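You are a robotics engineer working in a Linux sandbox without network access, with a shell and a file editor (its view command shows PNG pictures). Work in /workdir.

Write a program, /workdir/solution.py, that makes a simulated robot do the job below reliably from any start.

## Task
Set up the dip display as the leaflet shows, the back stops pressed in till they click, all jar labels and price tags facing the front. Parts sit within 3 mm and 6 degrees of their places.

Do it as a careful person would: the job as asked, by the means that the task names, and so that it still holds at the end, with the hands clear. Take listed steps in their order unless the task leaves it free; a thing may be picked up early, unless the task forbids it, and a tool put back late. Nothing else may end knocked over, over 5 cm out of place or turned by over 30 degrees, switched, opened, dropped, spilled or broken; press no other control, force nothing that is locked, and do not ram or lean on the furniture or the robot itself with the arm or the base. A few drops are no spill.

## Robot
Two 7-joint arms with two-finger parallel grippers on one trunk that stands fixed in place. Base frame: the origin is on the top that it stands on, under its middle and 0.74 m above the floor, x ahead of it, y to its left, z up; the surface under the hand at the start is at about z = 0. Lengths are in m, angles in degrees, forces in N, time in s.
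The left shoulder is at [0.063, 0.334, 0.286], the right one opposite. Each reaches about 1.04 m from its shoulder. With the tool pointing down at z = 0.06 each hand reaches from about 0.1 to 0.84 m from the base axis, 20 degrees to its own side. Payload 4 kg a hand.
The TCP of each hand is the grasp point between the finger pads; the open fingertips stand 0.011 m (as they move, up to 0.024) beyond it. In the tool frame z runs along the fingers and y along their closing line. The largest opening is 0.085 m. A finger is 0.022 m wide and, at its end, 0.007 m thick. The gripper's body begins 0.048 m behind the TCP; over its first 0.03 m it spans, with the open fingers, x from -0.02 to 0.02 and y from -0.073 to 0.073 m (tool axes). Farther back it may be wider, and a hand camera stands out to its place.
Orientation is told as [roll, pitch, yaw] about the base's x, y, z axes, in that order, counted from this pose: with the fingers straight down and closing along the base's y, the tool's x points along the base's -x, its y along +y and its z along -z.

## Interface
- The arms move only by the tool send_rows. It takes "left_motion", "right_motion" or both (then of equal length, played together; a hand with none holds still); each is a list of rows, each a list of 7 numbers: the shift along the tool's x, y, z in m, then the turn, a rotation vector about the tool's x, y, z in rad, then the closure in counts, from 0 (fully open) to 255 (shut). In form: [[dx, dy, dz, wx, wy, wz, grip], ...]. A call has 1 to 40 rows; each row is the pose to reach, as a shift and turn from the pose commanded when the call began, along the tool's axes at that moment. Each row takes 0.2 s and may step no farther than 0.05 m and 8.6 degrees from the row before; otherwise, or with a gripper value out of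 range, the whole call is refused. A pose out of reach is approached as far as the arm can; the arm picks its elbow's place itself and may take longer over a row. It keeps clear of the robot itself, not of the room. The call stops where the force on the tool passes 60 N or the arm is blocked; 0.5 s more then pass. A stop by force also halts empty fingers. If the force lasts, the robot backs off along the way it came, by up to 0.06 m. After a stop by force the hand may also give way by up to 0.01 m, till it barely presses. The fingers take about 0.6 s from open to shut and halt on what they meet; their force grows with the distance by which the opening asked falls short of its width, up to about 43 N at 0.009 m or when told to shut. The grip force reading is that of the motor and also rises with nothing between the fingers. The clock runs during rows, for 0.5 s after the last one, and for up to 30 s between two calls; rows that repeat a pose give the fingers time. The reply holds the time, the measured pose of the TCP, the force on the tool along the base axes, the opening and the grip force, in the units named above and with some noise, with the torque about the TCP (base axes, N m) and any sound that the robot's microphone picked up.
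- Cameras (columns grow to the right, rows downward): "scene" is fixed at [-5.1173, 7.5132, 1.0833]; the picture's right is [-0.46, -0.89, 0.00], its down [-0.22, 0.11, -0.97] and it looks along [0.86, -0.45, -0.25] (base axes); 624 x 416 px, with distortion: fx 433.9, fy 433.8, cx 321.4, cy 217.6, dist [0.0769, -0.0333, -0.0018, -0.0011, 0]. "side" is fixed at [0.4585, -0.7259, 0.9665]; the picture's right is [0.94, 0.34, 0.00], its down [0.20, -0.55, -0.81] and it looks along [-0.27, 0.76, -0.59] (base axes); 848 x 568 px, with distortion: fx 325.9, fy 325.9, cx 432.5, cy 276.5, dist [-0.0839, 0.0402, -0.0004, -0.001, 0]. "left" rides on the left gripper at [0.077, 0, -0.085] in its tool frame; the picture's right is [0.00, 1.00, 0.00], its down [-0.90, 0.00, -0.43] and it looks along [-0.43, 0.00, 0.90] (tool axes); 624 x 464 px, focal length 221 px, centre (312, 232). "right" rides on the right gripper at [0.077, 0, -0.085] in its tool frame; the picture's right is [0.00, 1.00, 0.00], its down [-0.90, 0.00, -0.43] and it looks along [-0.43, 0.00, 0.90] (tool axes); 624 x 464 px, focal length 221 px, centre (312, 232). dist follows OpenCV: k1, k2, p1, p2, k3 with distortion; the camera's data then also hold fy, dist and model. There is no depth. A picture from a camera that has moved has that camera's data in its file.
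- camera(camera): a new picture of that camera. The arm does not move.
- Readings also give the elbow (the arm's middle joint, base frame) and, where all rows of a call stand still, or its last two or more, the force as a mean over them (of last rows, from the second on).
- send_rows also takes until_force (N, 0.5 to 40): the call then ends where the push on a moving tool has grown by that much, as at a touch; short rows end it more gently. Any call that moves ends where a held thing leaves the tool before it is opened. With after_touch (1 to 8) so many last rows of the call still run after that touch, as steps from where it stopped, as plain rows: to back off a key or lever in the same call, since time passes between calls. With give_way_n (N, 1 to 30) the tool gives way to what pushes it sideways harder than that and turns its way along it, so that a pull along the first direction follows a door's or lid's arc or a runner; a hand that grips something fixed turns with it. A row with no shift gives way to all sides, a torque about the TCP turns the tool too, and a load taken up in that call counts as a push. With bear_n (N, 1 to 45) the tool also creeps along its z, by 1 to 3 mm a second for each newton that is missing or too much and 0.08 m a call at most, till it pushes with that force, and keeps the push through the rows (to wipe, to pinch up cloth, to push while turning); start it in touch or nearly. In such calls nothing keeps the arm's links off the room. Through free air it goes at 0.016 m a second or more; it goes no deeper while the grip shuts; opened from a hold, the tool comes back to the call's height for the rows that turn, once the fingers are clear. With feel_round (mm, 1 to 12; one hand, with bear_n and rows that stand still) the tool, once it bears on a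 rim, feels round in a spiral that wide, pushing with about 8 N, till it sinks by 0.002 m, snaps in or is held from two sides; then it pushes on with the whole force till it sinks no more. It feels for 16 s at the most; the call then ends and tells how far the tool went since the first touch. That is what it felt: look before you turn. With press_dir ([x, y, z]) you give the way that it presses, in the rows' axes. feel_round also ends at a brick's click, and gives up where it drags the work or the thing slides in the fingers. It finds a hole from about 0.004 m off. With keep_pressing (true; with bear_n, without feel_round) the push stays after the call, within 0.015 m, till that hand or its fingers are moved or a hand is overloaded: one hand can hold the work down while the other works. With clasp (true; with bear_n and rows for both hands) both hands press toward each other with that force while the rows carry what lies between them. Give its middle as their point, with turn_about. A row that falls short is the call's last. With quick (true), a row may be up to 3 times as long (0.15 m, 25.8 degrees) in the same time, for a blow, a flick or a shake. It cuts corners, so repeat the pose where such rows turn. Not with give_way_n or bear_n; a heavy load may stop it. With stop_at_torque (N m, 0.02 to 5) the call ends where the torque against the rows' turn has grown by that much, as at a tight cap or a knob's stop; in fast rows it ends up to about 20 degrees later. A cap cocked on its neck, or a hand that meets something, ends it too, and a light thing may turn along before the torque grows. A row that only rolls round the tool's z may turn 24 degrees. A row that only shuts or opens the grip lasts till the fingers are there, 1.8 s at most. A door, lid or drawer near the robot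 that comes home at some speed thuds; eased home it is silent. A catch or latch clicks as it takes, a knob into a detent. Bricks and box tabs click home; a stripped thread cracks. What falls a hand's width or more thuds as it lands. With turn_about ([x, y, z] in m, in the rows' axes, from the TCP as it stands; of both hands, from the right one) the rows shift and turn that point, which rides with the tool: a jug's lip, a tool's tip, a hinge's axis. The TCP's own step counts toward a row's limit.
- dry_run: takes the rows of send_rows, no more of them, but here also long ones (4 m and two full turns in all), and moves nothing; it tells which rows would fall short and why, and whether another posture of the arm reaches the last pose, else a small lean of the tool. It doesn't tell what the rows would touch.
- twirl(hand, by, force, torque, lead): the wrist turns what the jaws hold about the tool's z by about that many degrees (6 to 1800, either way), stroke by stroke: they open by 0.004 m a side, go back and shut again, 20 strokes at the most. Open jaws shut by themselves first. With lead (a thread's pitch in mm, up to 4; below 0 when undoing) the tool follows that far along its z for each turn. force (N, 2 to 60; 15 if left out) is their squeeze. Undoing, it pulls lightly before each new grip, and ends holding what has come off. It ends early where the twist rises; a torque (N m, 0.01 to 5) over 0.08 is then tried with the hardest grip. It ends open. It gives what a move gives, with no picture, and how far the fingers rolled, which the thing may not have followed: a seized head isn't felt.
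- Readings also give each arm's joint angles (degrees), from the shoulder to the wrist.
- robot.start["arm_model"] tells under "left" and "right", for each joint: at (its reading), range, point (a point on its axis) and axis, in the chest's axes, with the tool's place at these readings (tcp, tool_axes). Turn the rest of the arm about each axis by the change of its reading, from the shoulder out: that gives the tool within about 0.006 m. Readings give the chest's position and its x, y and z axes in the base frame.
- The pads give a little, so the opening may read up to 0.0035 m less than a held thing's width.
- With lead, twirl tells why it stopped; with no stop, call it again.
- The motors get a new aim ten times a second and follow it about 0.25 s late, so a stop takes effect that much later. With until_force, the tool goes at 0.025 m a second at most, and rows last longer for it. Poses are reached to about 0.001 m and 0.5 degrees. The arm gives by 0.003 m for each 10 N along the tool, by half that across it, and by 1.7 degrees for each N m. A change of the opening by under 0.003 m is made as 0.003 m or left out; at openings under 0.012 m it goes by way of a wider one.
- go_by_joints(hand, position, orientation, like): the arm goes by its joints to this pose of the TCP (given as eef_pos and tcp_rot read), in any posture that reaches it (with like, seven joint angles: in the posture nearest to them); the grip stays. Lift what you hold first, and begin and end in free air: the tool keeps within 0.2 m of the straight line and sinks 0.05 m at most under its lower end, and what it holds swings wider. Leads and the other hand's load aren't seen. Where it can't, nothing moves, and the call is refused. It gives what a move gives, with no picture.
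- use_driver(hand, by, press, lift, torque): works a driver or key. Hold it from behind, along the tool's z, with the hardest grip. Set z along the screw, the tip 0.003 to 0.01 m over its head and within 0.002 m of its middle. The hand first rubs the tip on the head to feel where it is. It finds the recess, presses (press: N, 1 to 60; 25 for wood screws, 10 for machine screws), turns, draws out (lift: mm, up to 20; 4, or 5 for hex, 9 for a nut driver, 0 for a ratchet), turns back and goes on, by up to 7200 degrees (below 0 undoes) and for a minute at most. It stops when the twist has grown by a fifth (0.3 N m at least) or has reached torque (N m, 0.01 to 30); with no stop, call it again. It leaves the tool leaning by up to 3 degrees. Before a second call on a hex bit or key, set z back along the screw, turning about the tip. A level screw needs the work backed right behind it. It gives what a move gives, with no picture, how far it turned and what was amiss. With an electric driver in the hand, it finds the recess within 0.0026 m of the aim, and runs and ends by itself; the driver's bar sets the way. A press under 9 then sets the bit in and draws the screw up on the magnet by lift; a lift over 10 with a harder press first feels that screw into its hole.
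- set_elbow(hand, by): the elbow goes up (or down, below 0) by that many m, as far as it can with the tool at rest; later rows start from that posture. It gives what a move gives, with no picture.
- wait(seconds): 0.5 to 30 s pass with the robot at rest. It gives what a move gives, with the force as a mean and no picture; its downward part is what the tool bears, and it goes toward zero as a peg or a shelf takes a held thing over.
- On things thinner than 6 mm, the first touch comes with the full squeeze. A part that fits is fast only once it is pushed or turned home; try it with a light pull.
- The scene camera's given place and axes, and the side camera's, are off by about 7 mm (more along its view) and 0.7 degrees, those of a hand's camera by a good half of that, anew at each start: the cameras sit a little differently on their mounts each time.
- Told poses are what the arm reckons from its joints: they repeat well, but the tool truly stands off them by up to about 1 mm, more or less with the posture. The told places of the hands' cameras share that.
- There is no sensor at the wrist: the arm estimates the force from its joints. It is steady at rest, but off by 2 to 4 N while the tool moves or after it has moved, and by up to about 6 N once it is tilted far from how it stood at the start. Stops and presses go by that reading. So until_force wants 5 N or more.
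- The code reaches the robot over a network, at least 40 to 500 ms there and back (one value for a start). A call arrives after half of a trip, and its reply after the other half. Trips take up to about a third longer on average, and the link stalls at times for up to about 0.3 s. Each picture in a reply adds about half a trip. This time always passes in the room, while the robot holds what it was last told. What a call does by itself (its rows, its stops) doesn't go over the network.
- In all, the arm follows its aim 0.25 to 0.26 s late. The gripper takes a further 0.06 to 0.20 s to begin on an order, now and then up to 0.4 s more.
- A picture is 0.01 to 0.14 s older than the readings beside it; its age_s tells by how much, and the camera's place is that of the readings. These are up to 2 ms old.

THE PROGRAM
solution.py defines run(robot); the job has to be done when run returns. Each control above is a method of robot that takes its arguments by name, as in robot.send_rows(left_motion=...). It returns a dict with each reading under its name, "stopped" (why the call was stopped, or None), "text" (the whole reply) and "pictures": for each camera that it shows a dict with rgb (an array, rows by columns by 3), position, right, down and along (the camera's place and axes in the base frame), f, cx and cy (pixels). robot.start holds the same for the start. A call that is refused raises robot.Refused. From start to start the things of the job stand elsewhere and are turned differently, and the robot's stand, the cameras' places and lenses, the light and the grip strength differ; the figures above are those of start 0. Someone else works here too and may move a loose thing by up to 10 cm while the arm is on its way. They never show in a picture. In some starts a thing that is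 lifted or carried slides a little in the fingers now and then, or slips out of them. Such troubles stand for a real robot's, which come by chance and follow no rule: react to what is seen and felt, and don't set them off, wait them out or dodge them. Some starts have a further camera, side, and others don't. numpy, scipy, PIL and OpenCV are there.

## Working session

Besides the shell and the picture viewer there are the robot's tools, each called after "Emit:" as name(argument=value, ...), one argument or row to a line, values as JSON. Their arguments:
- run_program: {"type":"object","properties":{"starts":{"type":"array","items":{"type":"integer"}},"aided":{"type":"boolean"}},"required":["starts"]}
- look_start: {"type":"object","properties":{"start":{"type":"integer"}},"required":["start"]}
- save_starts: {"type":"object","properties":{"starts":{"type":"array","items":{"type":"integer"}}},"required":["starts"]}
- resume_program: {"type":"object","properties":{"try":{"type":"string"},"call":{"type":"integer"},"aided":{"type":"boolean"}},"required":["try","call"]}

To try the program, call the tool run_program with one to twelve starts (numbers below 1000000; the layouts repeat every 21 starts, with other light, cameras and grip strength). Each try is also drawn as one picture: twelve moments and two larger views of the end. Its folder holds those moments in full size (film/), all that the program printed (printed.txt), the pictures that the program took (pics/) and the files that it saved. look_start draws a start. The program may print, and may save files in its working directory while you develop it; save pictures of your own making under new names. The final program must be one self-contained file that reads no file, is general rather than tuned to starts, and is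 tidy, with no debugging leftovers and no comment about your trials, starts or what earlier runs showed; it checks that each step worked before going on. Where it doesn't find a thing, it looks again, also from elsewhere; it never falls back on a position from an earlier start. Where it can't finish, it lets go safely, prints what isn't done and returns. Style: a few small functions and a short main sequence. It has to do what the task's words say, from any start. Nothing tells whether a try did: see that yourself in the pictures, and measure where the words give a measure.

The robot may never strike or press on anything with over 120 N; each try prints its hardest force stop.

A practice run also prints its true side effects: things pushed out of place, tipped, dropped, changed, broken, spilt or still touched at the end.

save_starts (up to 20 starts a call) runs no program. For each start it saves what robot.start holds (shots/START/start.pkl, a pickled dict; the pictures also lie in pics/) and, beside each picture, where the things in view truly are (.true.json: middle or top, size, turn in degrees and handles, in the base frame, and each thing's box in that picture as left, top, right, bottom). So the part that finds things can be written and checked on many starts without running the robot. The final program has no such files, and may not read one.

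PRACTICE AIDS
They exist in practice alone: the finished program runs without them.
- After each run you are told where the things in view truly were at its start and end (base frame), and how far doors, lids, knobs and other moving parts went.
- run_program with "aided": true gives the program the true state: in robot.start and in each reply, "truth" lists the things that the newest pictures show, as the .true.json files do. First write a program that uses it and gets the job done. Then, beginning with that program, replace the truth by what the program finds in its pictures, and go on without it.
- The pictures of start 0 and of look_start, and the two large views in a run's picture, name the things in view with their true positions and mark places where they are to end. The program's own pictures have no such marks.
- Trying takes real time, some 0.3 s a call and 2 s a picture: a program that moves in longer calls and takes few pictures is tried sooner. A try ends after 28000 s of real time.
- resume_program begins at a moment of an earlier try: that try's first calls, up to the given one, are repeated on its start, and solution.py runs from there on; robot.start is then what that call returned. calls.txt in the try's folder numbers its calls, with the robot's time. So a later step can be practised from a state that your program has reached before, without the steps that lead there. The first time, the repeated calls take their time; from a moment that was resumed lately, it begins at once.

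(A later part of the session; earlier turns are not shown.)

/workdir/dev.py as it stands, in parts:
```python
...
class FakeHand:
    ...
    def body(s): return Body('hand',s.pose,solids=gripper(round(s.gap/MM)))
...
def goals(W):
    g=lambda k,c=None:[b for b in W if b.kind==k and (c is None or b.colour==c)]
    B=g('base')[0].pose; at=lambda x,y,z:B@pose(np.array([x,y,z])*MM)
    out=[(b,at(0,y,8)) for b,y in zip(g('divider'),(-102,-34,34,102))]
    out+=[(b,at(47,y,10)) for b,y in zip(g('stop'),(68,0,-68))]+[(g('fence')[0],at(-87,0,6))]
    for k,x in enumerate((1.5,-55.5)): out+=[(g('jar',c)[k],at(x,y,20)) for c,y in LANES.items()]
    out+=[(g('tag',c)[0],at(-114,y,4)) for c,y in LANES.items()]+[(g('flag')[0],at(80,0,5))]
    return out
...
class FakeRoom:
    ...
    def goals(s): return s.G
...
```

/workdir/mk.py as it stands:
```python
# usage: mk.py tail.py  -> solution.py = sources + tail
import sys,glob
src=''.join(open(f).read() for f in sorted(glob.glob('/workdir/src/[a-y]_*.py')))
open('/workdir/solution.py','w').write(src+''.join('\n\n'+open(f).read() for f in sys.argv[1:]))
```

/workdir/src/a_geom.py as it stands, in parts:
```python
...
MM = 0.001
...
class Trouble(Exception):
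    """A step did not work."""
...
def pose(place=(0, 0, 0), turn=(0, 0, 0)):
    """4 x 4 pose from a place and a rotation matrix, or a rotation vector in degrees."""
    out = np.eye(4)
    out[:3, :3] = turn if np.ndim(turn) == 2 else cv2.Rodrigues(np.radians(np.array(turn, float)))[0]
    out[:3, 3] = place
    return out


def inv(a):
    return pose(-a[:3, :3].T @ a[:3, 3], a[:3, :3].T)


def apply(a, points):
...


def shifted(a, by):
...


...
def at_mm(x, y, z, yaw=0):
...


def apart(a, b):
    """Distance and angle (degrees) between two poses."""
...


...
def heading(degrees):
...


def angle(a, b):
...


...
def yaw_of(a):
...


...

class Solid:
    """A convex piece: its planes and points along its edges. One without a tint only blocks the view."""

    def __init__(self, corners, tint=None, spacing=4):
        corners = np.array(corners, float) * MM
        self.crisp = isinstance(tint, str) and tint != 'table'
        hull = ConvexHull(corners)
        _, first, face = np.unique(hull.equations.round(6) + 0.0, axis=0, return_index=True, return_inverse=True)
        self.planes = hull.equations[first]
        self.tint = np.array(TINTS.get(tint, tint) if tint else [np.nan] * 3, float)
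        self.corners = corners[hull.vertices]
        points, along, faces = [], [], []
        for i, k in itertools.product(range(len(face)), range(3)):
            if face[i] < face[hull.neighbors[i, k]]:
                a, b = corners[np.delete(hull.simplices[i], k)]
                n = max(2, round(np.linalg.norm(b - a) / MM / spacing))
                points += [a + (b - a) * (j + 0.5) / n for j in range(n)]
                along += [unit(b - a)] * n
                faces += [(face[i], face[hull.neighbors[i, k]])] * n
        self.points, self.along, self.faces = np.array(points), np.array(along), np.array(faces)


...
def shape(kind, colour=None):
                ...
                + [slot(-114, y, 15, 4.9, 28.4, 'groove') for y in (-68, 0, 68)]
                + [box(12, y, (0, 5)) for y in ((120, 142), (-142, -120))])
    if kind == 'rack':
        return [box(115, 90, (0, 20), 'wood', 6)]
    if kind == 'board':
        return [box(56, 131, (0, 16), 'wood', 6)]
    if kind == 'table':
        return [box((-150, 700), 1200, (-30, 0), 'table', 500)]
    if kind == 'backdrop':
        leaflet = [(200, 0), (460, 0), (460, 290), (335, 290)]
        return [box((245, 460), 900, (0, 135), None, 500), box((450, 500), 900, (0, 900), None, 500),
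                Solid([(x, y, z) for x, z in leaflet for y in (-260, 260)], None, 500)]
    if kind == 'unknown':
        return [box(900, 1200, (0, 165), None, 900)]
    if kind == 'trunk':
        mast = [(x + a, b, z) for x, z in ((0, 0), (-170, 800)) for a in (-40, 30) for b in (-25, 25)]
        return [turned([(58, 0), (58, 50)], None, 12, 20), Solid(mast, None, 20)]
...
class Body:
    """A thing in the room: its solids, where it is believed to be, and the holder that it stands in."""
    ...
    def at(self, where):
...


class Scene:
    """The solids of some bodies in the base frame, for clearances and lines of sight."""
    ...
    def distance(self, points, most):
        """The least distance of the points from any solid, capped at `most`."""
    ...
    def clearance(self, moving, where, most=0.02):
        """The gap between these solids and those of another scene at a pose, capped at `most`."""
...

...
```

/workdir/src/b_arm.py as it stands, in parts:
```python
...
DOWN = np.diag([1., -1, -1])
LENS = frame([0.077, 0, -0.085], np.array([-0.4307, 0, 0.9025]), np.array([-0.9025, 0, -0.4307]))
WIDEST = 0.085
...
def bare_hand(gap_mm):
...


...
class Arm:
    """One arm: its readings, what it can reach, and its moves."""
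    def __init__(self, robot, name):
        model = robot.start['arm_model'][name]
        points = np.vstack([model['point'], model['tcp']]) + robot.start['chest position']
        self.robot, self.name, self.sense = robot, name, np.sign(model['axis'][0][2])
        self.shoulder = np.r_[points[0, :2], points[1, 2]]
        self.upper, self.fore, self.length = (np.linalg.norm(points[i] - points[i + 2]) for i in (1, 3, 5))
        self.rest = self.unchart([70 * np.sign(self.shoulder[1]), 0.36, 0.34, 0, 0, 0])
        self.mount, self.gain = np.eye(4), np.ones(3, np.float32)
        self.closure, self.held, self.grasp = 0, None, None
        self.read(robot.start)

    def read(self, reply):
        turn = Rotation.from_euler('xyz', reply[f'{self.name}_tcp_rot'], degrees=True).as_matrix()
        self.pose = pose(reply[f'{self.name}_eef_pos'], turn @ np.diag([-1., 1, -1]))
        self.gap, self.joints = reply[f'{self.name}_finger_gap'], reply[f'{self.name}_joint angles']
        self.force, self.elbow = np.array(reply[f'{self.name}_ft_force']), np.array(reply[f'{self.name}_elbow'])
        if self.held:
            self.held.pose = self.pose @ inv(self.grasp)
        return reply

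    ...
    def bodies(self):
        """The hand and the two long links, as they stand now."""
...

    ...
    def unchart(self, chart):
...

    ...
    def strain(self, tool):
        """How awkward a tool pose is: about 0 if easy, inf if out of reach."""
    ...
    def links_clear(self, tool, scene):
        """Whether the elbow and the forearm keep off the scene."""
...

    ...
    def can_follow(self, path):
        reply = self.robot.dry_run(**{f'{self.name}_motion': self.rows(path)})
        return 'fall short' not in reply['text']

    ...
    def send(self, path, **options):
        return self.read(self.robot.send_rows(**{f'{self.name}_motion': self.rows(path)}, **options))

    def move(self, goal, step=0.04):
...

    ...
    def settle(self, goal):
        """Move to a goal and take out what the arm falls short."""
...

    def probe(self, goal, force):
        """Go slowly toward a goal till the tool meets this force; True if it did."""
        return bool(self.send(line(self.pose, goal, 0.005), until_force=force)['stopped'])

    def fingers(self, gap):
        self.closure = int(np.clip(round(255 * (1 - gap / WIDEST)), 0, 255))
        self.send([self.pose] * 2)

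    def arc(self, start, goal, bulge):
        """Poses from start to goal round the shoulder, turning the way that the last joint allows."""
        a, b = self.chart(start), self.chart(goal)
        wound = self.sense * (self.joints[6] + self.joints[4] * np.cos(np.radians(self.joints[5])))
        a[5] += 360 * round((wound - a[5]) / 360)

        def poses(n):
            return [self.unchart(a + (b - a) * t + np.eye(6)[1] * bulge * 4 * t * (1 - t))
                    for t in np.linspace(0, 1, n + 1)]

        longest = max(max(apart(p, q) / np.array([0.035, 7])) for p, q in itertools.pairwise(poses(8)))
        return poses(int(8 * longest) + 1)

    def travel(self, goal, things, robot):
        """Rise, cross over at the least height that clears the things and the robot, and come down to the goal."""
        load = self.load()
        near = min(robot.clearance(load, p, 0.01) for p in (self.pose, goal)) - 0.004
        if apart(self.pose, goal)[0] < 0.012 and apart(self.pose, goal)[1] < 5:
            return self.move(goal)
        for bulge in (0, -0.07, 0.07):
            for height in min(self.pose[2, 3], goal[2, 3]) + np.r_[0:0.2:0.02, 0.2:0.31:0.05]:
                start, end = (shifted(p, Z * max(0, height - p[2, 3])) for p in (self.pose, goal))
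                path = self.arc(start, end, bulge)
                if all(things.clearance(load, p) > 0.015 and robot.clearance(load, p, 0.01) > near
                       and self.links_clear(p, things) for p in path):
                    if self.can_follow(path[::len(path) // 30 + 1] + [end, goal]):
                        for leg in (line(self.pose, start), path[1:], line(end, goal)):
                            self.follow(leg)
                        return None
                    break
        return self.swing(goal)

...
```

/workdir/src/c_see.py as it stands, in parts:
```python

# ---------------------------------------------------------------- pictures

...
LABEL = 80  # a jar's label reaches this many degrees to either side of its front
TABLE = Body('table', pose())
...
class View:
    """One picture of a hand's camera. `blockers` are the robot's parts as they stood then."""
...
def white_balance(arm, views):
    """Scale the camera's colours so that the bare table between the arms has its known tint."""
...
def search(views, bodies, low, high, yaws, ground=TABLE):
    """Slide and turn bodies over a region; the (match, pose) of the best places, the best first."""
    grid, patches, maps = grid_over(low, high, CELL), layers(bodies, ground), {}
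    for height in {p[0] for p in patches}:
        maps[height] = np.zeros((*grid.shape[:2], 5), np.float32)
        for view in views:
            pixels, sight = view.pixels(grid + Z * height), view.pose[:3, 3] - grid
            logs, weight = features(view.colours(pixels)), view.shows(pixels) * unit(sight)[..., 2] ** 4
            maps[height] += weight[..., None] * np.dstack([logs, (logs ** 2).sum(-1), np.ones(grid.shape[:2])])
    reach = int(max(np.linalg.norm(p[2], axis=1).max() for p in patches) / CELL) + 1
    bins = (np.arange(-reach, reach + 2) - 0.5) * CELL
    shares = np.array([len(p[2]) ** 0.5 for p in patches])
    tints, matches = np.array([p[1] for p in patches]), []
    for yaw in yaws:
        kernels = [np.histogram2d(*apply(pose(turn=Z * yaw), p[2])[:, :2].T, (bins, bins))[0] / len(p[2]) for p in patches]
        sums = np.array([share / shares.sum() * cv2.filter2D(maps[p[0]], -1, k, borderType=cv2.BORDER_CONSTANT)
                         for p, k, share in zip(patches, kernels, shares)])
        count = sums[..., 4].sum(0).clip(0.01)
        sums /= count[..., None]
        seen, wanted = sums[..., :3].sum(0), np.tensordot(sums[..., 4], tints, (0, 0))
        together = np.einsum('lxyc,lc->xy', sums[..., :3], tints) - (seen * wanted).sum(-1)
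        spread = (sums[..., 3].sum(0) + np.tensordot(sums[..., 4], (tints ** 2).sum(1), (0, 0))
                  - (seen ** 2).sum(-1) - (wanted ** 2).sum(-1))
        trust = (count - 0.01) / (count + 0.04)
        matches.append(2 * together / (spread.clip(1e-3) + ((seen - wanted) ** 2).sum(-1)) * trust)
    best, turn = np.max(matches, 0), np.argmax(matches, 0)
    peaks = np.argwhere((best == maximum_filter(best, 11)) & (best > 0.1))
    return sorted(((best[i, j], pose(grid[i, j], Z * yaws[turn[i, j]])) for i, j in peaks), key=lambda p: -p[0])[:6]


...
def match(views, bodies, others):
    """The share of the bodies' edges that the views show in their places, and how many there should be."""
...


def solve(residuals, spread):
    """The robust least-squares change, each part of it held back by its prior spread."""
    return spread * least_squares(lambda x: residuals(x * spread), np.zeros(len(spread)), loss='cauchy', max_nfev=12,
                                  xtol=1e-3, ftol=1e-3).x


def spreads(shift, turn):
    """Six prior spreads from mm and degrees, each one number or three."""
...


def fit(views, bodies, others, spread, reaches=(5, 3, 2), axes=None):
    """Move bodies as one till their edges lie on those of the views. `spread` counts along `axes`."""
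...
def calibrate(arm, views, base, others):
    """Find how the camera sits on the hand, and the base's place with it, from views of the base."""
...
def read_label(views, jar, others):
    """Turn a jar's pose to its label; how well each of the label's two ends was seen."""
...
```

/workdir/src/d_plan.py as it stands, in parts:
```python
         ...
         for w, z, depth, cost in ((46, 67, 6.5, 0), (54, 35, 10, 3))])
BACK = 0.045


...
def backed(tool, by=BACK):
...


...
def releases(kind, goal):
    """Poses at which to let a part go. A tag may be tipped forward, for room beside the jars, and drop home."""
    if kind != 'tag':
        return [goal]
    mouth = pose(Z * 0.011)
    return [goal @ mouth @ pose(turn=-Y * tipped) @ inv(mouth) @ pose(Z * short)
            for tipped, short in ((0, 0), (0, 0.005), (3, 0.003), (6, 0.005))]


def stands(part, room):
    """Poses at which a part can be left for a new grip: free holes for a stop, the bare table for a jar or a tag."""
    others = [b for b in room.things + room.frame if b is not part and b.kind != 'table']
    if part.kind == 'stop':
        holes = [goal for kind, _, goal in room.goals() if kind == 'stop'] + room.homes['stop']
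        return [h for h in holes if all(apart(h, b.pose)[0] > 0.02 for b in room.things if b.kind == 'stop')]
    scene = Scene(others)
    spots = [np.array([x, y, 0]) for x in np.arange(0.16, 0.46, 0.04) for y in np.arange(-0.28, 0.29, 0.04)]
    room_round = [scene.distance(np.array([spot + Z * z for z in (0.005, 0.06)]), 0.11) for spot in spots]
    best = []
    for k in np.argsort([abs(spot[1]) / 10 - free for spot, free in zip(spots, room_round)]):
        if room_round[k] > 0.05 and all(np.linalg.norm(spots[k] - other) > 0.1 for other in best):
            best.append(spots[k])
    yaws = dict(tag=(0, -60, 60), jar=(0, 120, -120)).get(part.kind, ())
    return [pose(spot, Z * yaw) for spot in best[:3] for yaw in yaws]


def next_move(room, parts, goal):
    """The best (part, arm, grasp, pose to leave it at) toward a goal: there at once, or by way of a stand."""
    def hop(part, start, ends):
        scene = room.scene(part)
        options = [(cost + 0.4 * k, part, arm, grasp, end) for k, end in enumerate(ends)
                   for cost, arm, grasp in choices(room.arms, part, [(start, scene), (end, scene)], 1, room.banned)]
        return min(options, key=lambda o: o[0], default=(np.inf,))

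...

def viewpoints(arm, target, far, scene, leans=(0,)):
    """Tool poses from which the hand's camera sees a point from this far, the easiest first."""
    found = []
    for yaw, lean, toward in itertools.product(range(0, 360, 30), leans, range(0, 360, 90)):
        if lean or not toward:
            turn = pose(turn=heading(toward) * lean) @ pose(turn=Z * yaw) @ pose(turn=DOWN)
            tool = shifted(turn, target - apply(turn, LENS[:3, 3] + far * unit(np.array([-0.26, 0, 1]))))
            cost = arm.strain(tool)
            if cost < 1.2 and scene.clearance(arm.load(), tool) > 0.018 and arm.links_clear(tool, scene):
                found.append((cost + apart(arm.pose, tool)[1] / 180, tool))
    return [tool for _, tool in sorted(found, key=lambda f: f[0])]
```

```bash
cd /workdir && python - <<'E'
s=open('src/d_plan.py').read()
a=s.index('def viewpoints(')
s=s[:a]+'''def viewpoint(arm, target, far, scene, dislike):
    """The best (cost, arm, tool pose) for seeing a point from about this far; `dislike` rates a camera pose."""
    options = []
    leans = [Z * 0] + [heading(a) * 25 for a in range(0, 360, 90)]
    for yaw, lean, slant, more in itertools.product(range(0, 360, 20), leans, (15, 45), (0, 0.04, 0.08)):
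        turn = pose(turn=lean) @ pose(turn=Z * yaw) @ pose(turn=DOWN)
        tool = shifted(turn, target - apply(turn, LENS[:3, 3] + (far + more) * apply(pose(turn=-Y * slant), Z)))
        options.append((2 * arm.strain(tool) + dislike(tool @ LENS) + 15 * more + apart(arm.pose, tool)[1] / 120, tool))
    hand = bare_hand(round(WIDEST / MM))
    for cost, tool in sorted((o for o in options if o[0] < np.inf), key=lambda o: o[0]):
        eye = apply(tool, LENS[:3, 3])
        if (scene.clearance(hand, tool) > 0.018 and arm.links_clear(tool, scene)
                and scene.distance(np.linspace(eye, target, 12)[:6], 0.01) > 0):
            return cost, arm, tool
    return np.inf, arm, None
'''
s=s.replace('''    if kind != 'tag':
        return [goal]
''','''    if kind != 'tag':
        return [goal, goal @ pose(turn=Z * 180)] if kind in TWO_FACED else [goal]
''')
s=s.replace("BACK = 0.045\n","TWO_FACED = ('divider', 'fence', 'flag')\nBACK = 0.045\n")
s=s.replace("cost + 0.4 * k, part","cost + 0.4 * k * (part.kind == 'tag'), part")
s=s.replace("holes = [goal for kind, _, goal in room.goals() if kind == 'stop'] + room.homes['stop']",
"holes = [room.one(holder).pose @ place for holder in ('base', 'board') for kind, _, place in SEATS[holder]\n                 if kind == 'stop']")
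open('src/d_plan.py','w').write(s)

s=open('src/a_geom.py').read()
s=s.replace('''class Solid:
''','''LANES = dict(red=68, yellow=0, green=-68)
# The leaflet's steps: each part's kind, colour and pose on the base.
STEPS = [[('divider', None, at_mm(0, y, 8)) for y in (-102, -34, 34, 102)],
         [('stop', None, at_mm(47, y, 10)) for y in LANES.values()],
         [('fence', None, at_mm(-87, 0, 6))],
         [('jar', colour, at_mm(1.5, y, 20)) for colour, y in LANES.items()],
         [('jar', colour, at_mm(-55.5, y, 20)) for colour, y in LANES.items()],
         [('tag', colour, at_mm(-114, y, 4)) for colour, y in LANES.items()],
         [('flag', None, at_mm(80, 0, 5))]]
SEATS = dict(base=sum(STEPS, []),
             rack=[('divider', None, at_mm(0, y, 8)) for y in (-72, -36, 0, 36)] + [('fence', None, at_mm(0, 72, 6, 90))],
             board=[('stop', None, at_mm(30, y, 6)) for y in (85, 10, -65)] + [('flag', None, at_mm(30, -115, 5, 90))]
             + [('tag', colour, at_mm(-35, y, 5)) for colour, y in zip(LANES, (85, 10, -65))])


class Solid:
''',1)
open('src/a_geom.py','w').write(s)

s=open('src/b_arm.py').read()
s=s.replace('''        load = self.load()
        near =''','''        self.raise_elbow()
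        load = self.load()
        near =''')
s=s.replace('''    def arc(self''','''    def raise_elbow(self):
        """Plans count on the elbow being up, and rows let it wander."""
        posture = self.posture(self.pose)
        if posture and posture[1][2] - self.elbow[2] > 0.015:
            self.read(self.robot.set_elbow(hand=self.name, by=float(posture[1][2] - self.elbow[2])))

    def arc(self''')
s=s.replace('''        if self.held:
            self.held.pose''','''        self.clicked = self.clicked or 'click' in reply['text']
        if self.held:
            self.held.pose''')
s=s.replace("self.closure, self.held, self.grasp = 0, None, None","self.closure, self.held, self.grasp, self.clicked = 0, None, None, False")
s=s.replace('''        self.closure = int(np.clip(round(255 * (1 - gap / WIDEST)), 0, 255))
        self.send([self.pose] * 2)''','''        closure = int(np.clip(round(255 * (1 - gap / WIDEST)), 0, 255))
        if closure != self.closure:
            self.closure = closure
            self.send([self.pose] * 2)''')
open('src/b_arm.py','w').write(s)
E
cat > src/e_room.py <<'E'


# ---------------------------------------------------------------- the room

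TOP = (0, -0.8), (0.56, 0.8)
YAWS = range(-48, 49, 6)


def from_above(target):
    """Rates a camera pose by how far it is from straight above a point."""
    return lambda camera: angle(camera[:3, 3] - target, Z) / 20


class Room:
    """The robot and what it knows of the things round it."""

    def __init__(self, robot):
        self.robot, self.arms = robot, [Arm(robot, name) for name in ('left', 'right')]
        self.frame = [Body('trunk', pose())] + [Body('column', pose(arm.shoulder)) for arm in self.arms]
        self.things = [TABLE, Body('backdrop', pose(X * 0.24)), Body('unknown', pose())]
        self.banned = set()

    def one(self, kind):
        return next(b for b in self.things if b.kind == kind)

    def others(self, bodies):
        return [b for b in self.things if b not in bodies]

    def group(self, body):
        """A body's holder with all that stands in it."""
        holder = body.holder or body
        return [holder] + [b for b in self.things if b.holder is holder]

    def scene(self, *without):
        return Scene(self.others(without) + self.frame)

    def other(self, arm):
        return self.arms[1 - self.arms.index(arm)]

    def go(self, arm, tool):
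        """Bring a hand to a pose, with the other hand out of the way."""
        for mover, goal in ((self.other(arm), self.other(arm).rest), (arm, tool)):
            if mover is arm or apart(mover.pose, goal)[0] > 0.02:
                mover.travel(goal, Scene(self.others([mover.held])), Scene(self.frame + self.other(mover).bodies()))

    def look(self, arm):
        picture = self.robot.camera(camera=arm.name)['pictures'][arm.name]
        return View(picture, arm, self.frame + arm.bodies()[:1] + self.other(arm).bodies())

    def peek(self, target, far, dislike, arms=None):
        """Take a picture of a point from a good place."""
        options = [viewpoint(arm, target, far, self.scene(), dislike) for arm in arms or self.arms]
        _, arm, tool = min(options, key=lambda o: o[0] + (apart(o[1].pose, o[1].rest)[0] < 0.02))
        if tool is None:
            raise Trouble('found no place to look from')
        self.go(arm, tool)
        arm.fingers(WIDEST)
        return self.look(arm)

    def sweep(self, radius, bearings):
        """Pictures of the whole top from high above."""
        views = []
        for arm, bearing in itertools.product(self.arms, bearings):
            self.go(arm, arm.unchart([bearing * np.sign(arm.shoulder[1]), radius, 0.38, 0, 0, 0]))
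            views.append(self.look(arm))
        return views

    def locate(self, views, bodies, yaws, region=TOP, most=3):
        """The (match, bodies) for the best free place at which the views show bodies given about their origin."""
        known = [b for b in self.things if b.kind != 'unknown']
        solid, shapes, found = Scene([b for b in known if b is not TABLE] + self.frame), Scene(bodies), []
        for _, where in search(views, bodies, *region, yaws):
            if len(found) < 4 and solid.clearance(shapes, where @ pose(Z * 0.01)) > -0.006:
                trial = [b.at(where @ b.pose) for b in bodies]
                best = sorted(views, key=lambda v: -clarity(v, trial, known))[:most]
                share, count = fit(best, trial, known, spreads((8, 8, 0), (0, 0, 4)), (7, 4, 2, 2))
                found.append((share * count / (count + 20), trial))
                if found[-1][0] > 0.65:
                    break
        return max(found, key=lambda f: f[0], default=(0, None))

    def discover(self, views, bodies, yaws, most=3):
        """Add bodies to the things where the views show them; look from elsewhere if they don't."""
        for radius in (0.22, 0.4, None):
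            share, found = self.locate(views, bodies, yaws, most=most)
            if share > 0.45:
                for part in found[1:]:
                    part.holder = found[0]
                self.things += found
                return found[0]
            if radius:
                views += self.sweep(radius, (-50, -10, 30, 70))
        raise Trouble(f'cannot find the {bodies[0]}')

    def survey(self):
        """Find the base, calibrate the hand cameras on it, then find all the parts."""
        self.go(self.arms[0], self.arms[0].rest)
        views = self.sweep(0.3, (65, 15, -35))
        for arm in self.arms:
            white_balance(arm, [v for v in views if v.arm is arm])
        base = self.discover(views, [Body('base', pose())], YAWS, most=1)
        self.one('backdrop').pose = base.pose
        for arm in self.arms[::-1]:
            own = []
            for _ in range(5):
                own.append(self.peek(base.pose[:3, 3], 0.28, lambda camera: from_above(base.pose[:3, 3])(camera)
                                     - min((apart(camera, v.pose)[1] for v in own), default=0) / 15, [arm]))
            if calibrate(arm, own, base, [TABLE])[0] < 0.5:
                raise Trouble(f'the {arm.name} camera does not make out the base')
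            views += own
        for holder in ('rack', 'board'):
            self.discover(views, [Body(holder, pose())] + [Body(k, p, c) for k, c, p in SEATS[holder]], YAWS)
        for colour in list(LANES) * 2:
            self.discover(views, [Body('jar', pose(), colour)], [0])
        self.things.remove(self.one('unknown'))
E
python - <<'E'
s=open('/workdir/src/c_see.py').read()
s=s.replace('''def solve(''','''def clarity(view, bodies, others):
    """How much of some bodies a view shows, and how near."""
    return match([view], bodies, others)[1] / np.linalg.norm(view.pose[:3, 3] - bodies[0].pose[:3, 3]) ** 2


def solve(''',1)
s=s.replace("key=lambda p: -p[0])[:6]","key=lambda p: -p[0])[:40]")
open('/workdir/src/c_see.py','w').write(s)
E
cat > src/f_work.py <<'E'


# ---------------------------------------------------------------- handling parts

def align(room, view, body):
    """Fit a body, with its holder and all in that, to a close view; how the group moved."""
    group, before = room.group(body), body.pose
    turn = (0.15, 0.15, 0 if group[0].kind == 'jar' else 0.7)
    fit([view], group, room.others(group), spreads((2, 2, 0.6), turn), (7, 4, 2, 2))
    return body.pose @ inv(before)


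def face(room, jar):
    """Find a jar's place and label from pictures of the label's two ends."""
    views, ends, others = [], [0, 0], room.others([jar])
    for _ in range(4):
        middle, side = jar.pose[:3, 3] + Z * 0.03, 2 * np.argmin(ends) - 1
        wanted = jar.pose[:3, :3] @ (heading(180 + side * LABEL) + Z)
        views.append(room.peek(middle, 0.22, lambda camera: angle(camera[:3, 3] - middle, wanted) / 8))
        fit(views, [jar], others, spreads((3, 3, 0), 0), (7, 4, 2))
        ends = read_label(views, jar, others)
        if min(ends) > 0.4:
            break
    return ends


def pick(room, arm, part, grasp):
    """Take a part and lift it clear of its seat."""
    room.go(arm, backed(part.pose @ grasp.pose))
    arm.fingers(grasp.opening)
    view = room.look(arm)
    align(room, view, part)
    if match([view], [part], room.others([part]))[0] < 0.3:
        raise Trouble(f'the {part} is not where it was')
    tool = part.pose @ grasp.pose
    arm.move(backed(tool, 0.025))
    if arm.probe(tool, 10):
        arm.move(backed(tool))
        raise Trouble(f'the fingers met something at the {part}')
    arm.settle(tool)
    arm.fingers(0)
    if abs(arm.gap - grasp.width) > 0.004:
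        arm.fingers(grasp.opening)
        arm.move(backed(tool))
        raise Trouble(f'the fingers missed the {part}')
    arm.held, arm.grasp, part.holder = part, inv(part.pose) @ tool, None
    room.look(arm)
    arm.move(shifted(tool, Z * 0.025), 0.007)


def put(room, arm, grasp, end):
    """Set the held part down at a pose and let it go."""
    part, scene = arm.held, room.scene(arm.held)
    holder = next((b for b in room.things if b.kind in SEATS and Scene([b]).distance(end[None, :3, 3], 0.01) < MM), None)
    rise = next((h for h in np.arange(0.02, 0.09, 0.005)
                 if scene.clearance(Scene([part.at(pose())]), shifted(end, Z * h)) > 0.008), 0.09)
    room.go(arm, shifted(end @ arm.grasp, Z * rise))
    view = room.look(arm)
    if holder:
        end = align(room, view, holder) @ end
    tool = end @ arm.grasp
    arm.settle(shifted(tool, Z * rise))
    for dx, dy in ((0, 0), (0, 1), (0, -1), (1, 0), (-1, 0)):
        aim = shifted(tool, end[:3, :3] @ [dx * 0.002, dy * 0.002, 0])
        arm.settle(shifted(aim, Z * 0.02))
        arm.probe(shifted(aim, -Z * 0.006), 15)
        if arm.pose[2, 3] - tool[2, 3] < 0.006:
            break
    else:
        raise Trouble(f'the {part} does not go in')
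    if part.kind == 'stop':
        arm.clicked = False
        arm.probe(shifted(aim, -Z * 0.02), 40)
        arm.move(shifted(arm.pose, Z * 0.0005))
    arm.held, part.pose, part.holder = None, end, holder
    arm.fingers(grasp.opening)
    arm.move(backed(arm.pose), 0.015)
    room.look(arm)


def install(room, kind, colour, place):
    """Bring a part of a kind to its place on the base."""
    for _ in range(3):
        goal = room.one('base').pose @ place
        parts = [b for b in room.things if (b.kind, b.colour) == (kind, colour) and not b.seated]
        if kind == 'jar':
            parts = [min(parts, key=lambda b: apart(b.pose, goal)[0])]
            face(room, parts[0])
        cost, *move = next_move(room, parts, goal)
        if cost == np.inf:
            raise Trouble(f'no hand can bring the {parts[0]} to its place')
        part, arm, grasp, end = move
        pick(room, arm, part, grasp)
        put(room, arm, grasp, end)
        if apart(end, goal)[0] < 0.02:
            part.seated = True
            if kind == 'tag':
                part.pose = room.one('base').pose @ place
            return
    raise Trouble(f'the {kind} is not in its place')


def run(robot):
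    room = Room(robot)
    try:
        room.survey()
        for step in STEPS:
            base = room.one('base').pose
            for seat in sorted(step, key=lambda s: min(np.hypot(*((base @ s[2])[:3, 3] - a.shoulder)[:2]) for a in room.arms)):
                install(room, *seat)
        room.go(room.arms[0], room.arms[0].rest)
    except Trouble as why:
        print('Not done:', why)
E
cat > tail_log.py <<'E'
import sys, time, pickle, traceback, re
_run=run
class _Spy:
    def __init__(s,r): s.r=r; s.start=r.start; s.Refused=r.Refused; s.n=0; s.t=0; s.truth=[]; s.note=''
    def __getattr__(s,name):
        f=getattr(s.r,name)
        def call(**k):
            try: r=f(**k)
            except s.r.Refused as e: print('      !! refused',name,e); raise
            s.n+=1; s.t=r.get('t',s.t); s.last=r
            if 'truth' in r: s.truth=r['truth']
            _T.write(f'--- {s.n} {name} {[(a,len(b) if isinstance(b,list) else b) for a,b in k.items()]}\n{r["text"]}\n')
            h='left' if 'left_motion' in k or k.get('hand')=='left' else 'right'
            snd=[l for l in r['text'].split('\n') if re.search('sound|heard|click|thud',l,re.I)]
            if name=='dry_run':
                if 'fall short' in r['text']: print(f'      #{s.n} dry',h,r['text'][:400].replace('\n',' | '))
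            elif name!='camera' and (r.get('stopped') or snd or 'until_force' in k or name!='send_rows'):
                print(f'      #{s.n} t={s.t:.0f}',name,h,k.get('until_force',k.get('by','')),np.round(np.array(r[h+'_eef_pos'])*1000,1),'F',r[h+'_ft_force'],'gap',r[h+'_finger_gap'],(r.get('stopped') or '')[:150],snd or '')
            return r
        return call
def _fmt(v):
    if isinstance(v,Arm): return v.name
    if isinstance(v,Grasp): return 'grasp(w%d %s lean%.0f)'%(v.width*1000,np.round(v.pose[:3,3]*1000),angle(v.pose[:3,2],-Z))
    if isinstance(v,Body): return '%s@%s/%.0f'%(v,np.round(v.pose[:3,3]*1000,1),yaw_of(v.pose))
    if isinstance(v,np.ndarray) and v.shape==(4,4): return '%s/%.1f'%(np.round(v[:3,3]*1000,1),yaw_of(v))
    if isinstance(v,(list,tuple)): return '['+' '.join(map(_fmt,v[:5]))+']'
    if isinstance(v,(float,np.floating)): return '%.3g'%v
    if isinstance(v,(Room,View)) or callable(v): return ''
    return str(v)
_depth=[0]
def _trace(owner,name,enter=True):
    f=owner[name] if isinstance(owner,dict) else getattr(owner,name)
    def g(*a,**k):
        pre=' '*_depth[0]; c=time.process_time(); txt=' '.join(filter(None,map(_fmt,a)))
        if enter: print(f'{pre}> {name} #{_S.n} t={_S.t:.0f}',txt)
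        _depth[0]+=1
        try: r=f(*a,**k)
        except Trouble as e: print(f'{pre}!! {name}: {type(e).__name__} {e}'); raise
        finally: _depth[0]-=1
        if r is not None or not enter: print(f'{pre}= {name}',txt if not enter else '','->',_fmt(r),'(%.1fs)'%(time.process_time()-c))
        return r
    if isinstance(owner,dict): owner[name]=g
    else: setattr(owner,name,g)
_NAMES=dict(divider='divider',stop='stop',fence='fence',jar='jar',tag='price tag',flag='flag')
def _versus(b):
    c=(lambda S:apply(b.pose,(S.low.min(0)+S.high.max(0))/2))(Scene([b.at(pose())]))
    T=[t for t in _S.truth if _NAMES.get(b.kind,'?') in t['name'] and (b.colour or '') in t['name']]
    if not T: return None
    t=min(T,key=lambda t:np.linalg.norm(t['centre']-c)); off={'divider':0}.get(b.kind,90); m=180 if b.kind in TWO_FACED else 360
    return np.round((t['centre']-c)*1000,1),round((t['yaw']+off-yaw_of(b.pose)+m/2)%m-m/2,1),t['tilt']
_look=Room.look
def _look2(room,arm):
    v=_look(room,arm); v.n=_S.n; who=sys._getframe(1).f_code.co_name
    pickle.dump(dict(n=_S.n,who=who,arm=arm.name,pose=arm.pose,gap=arm.gap,mount=arm.mount,gain=arm.gain,told=v.told,f=v.f,centre=v.centre,truth=_S.truth,
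        held=room.things.index(arm.held) if arm.held else None,blockers=[(b.kind,b.pose) for b in v.blockers],other_gap=room.other(arm).gap,
        things=[(b.kind,b.colour,b.pose,room.things.index(b.holder) if b.holder else None,b.seated) for b in room.things]),_L); _L.flush()
    out=[]
    if _S.truth:
        for b in room.things:
            d=_versus(b) if b.kind in _NAMES else None
            if d and (b is arm.held or b is _S.part or 4<np.linalg.norm(d[0])<110 and b.kind=='jar' and b.pose[2,3]<0.01 and np.linalg.norm(d[0])<_S.__dict__.get('lim',50)): out.append(f'{b}{"*" if b is arm.held else ""} true-est {d[0]} yaw {d[1]} tilt {d[2]}')
    print(' '*_depth[0]+f'look #{_S.n} {arm.name} ({who})','; '.join(out))
    return v
Room.look=_look2
def run(robot):
    global _S,_T,_L
    out=sys.stdout; sys.stdout=open('log.txt','w',buffering=1); _T=open('texts.txt','w',buffering=1); _L=open('looks.pkl','wb'); _S=_Spy(robot); _S.part=None
    np.set_printoptions(suppress=True,linewidth=200)
    G=globals()
    def remember(name,i):
        f=G[name]
        def g(*a,**k): _S.part=a[i]; return f(*a,**k)
        G[name]=g
    remember('pick',2); remember('face',1)
    for n in _ENTER:
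        if n in G: _trace(G,n)
        elif hasattr(Room,n): _trace(Room,n)
        elif hasattr(Arm,n): _trace(Arm,n)
    for n in _EXIT:
        if n in G: _trace(G,n,False)
        elif hasattr(Room,n): _trace(Room,n,False)
    try: _run(_S)
    except Exception: traceback.print_exc(file=sys.stdout); print('CRASH',file=out)
    print('END t=%.0f cpu=%.0f calls=%d'%(_S.t,time.process_time(),_S.n))
    sys.stdout.flush(); print(''.join(l for l in open('log.txt') if l.startswith(('Not done','END')))[:300],file=out); sys.stdout=out
_ENTER='install pick put face swing survey'.split()
_EXIT='locate calibrate next_move align read_label fit'.split()
E
python mk.py tail_log.py && python -c "import solution"
```

```text
(no output)
```

Emit:
run_program(
  starts=[21,23],
  aided=true,
)

```text
start 21: the program ran to its end; ended at 197 s after 115 calls; force stops 0; side effects: none; picture: runs/010_start21/film.png
truly, at the start (base frame, m): lane divider middle [0.273, 0.416, 0.034], turned -84.0 degrees; lane divider middle [0.277, 0.38, 0.034], turned -84.0 degrees; lane divider middle [0.281, 0.344, 0.034], turned -84.0 degrees; lane divider middle [0.285, 0.309, 0.034], turned -84.0 degrees; front fence middle [0.269, 0.452, 0.023], turned 6.0 degrees; red price tag middle [0.149, -0.103, 0.026], turned -82.0 degrees; red bean curd jar middle [0.335, -0.195, 0.037], turned -130.0 degrees; red bean curd jar middle [0.423, -0.296, 0.037], turned -21.0 degrees; yellow price tag middle [0.159, -0.177, 0.026], turned -82.0 degrees; yellow sesame dip jar middle [0.334, -0.302, 0.037], turned -65.0 degrees; yellow sesame dip jar middle [0.433, -0.038, 0.037], turned -123.0 degrees; green price tag middle [0.17, -0.251, 0.026], turned -82.0 degrees; green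 chive dip jar middle [0.337, -0.103, 0.037], turned -31.0 degrees; green chive dip jar middle [0.431, -0.199, 0.037], turned -116.0 degrees; offer flag middle [0.241, -0.293, 0.083], turned 8.0 degrees; back stop middle [0.214, -0.094, 0.037], turned -82.0 degrees
truly, at the end (base frame, m): lane divider middle [0.273, 0.416, 0.034], turned -84.0 degrees; lane divider middle [0.277, 0.38, 0.034], turned -84.0 degrees; lane divider middle [0.281, 0.344, 0.034], turned -84.0 degrees; lane divider middle [0.29, 0.202, 0.034], turned -90.0 degrees; front fence middle [0.269, 0.452, 0.023], turned 6.0 degrees; red price tag middle [0.149, -0.103, 0.026], turned -82.0 degrees; red bean curd jar middle [0.335, -0.195, 0.037], turned -130.0 degrees; red bean curd jar middle [0.423, -0.296, 0.037], turned -21.0 degrees; yellow price tag middle [0.159, -0.177, 0.026], turned -82.0 degrees; yellow sesame dip jar middle [0.334, -0.302, 0.037], turned -65.0 degrees; yellow sesame dip jar middle [0.433, -0.038, 0.037], turned -123.0 degrees; green price tag middle [0.17, -0.251, 0.026], turned -82.0 degrees; green chive dip jar middle [0.337, -0.103, 0.037], turned -31.0 degrees; green chive dip jar middle [0.431, -0.199, 0.037], turned -116.0 degrees; offer flag middle [0.241, -0.293, 0.083], turned 8.0 degrees; back stop middle [0.214, -0.094, 0.037], turned -82.0 degrees
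Not done: the right hand finds no way
END t=197 cpu=22 calls=115

start 23: the program ran to its end; ended at 317 s after 214 calls; force stops 0; side effects: none; picture: runs/010_start23/film.png
truly, at the start (base frame, m): lane divider middle [0.347, 0.484, 0.034], turned -100.0 degrees; lane divider middle [0.341, 0.448, 0.034], turned -100.0 degrees; lane divider middle [0.335, 0.413, 0.034], turned -100.0 degrees; lane divider middle [0.328, 0.377, 0.034], turned -100.0 degrees; front fence middle [0.353, 0.519, 0.023], turned -10.0 degrees; red price tag middle [0.178, -0.034, 0.026], turned -111.0 degrees; red bean curd jar middle [0.335, -0.095, 0.037], turned -130.0 degrees; red bean curd jar middle [0.432, -0.223, 0.037], turned -30.0 degrees; yellow price tag middle [0.151, -0.104, 0.026], turned -111.0 degrees; yellow sesame dip jar middle [0.339, -0.218, 0.037], turned -75.0 degrees; yellow sesame dip jar middle [0.43, 0.008, 0.037], turned -107.0 degrees; green price tag middle [0.124, -0.173, 0.026], turned -111.0 degrees; green chive dip jar middle [0.335, -0.01, 0.037], turned -35.0 degrees; green chive dip jar middle [0.485, -0.085, 0.037], turned -147.0 degrees; offer flag middle [0.166, -0.245, 0.083], turned -21.0 degrees; back stop middle [0.239, -0.057, 0.037], turned -111.0 degrees
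truly, at the end (base frame, m): lane divider middle [0.29, 0.234, 0.034], turned -90.0 degrees; lane divider middle [0.29, 0.302, 0.034], turned -90.0 degrees; lane divider middle [0.29, 0.166, 0.034], turned -90.0 degrees; lane divider middle [0.29, 0.098, 0.034], turned -90.0 degrees; front fence middle [0.353, 0.519, 0.023], turned -10.0 degrees; red price tag middle [0.178, -0.034, 0.026], turned -111.0 degrees; red bean curd jar middle [0.335, -0.095, 0.037], turned -130.0 degrees; red bean curd jar middle [0.432, -0.223, 0.037], turned -30.0 degrees; yellow price tag middle [0.151, -0.104, 0.026], turned -111.0 degrees; yellow sesame dip jar middle [0.339, -0.218, 0.037], turned -75.0 degrees; yellow sesame dip jar middle [0.43, 0.008, 0.037], turned -107.0 degrees; green price tag middle [0.124, -0.173, 0.026], turned -111.0 degrees; green chive dip jar middle [0.335, -0.01, 0.037], turned -35.0 degrees; green chive dip jar middle [0.485, -0.085, 0.037], turned -147.0 degrees; offer flag middle [0.166, -0.245, 0.083], turned -21.0 degrees; back stop middle [0.337, 0.268, 0.04], turned -90.0 degrees
Not done: the right hand did not get through: out of reach
END t=317 cpu=25 calls=214
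```

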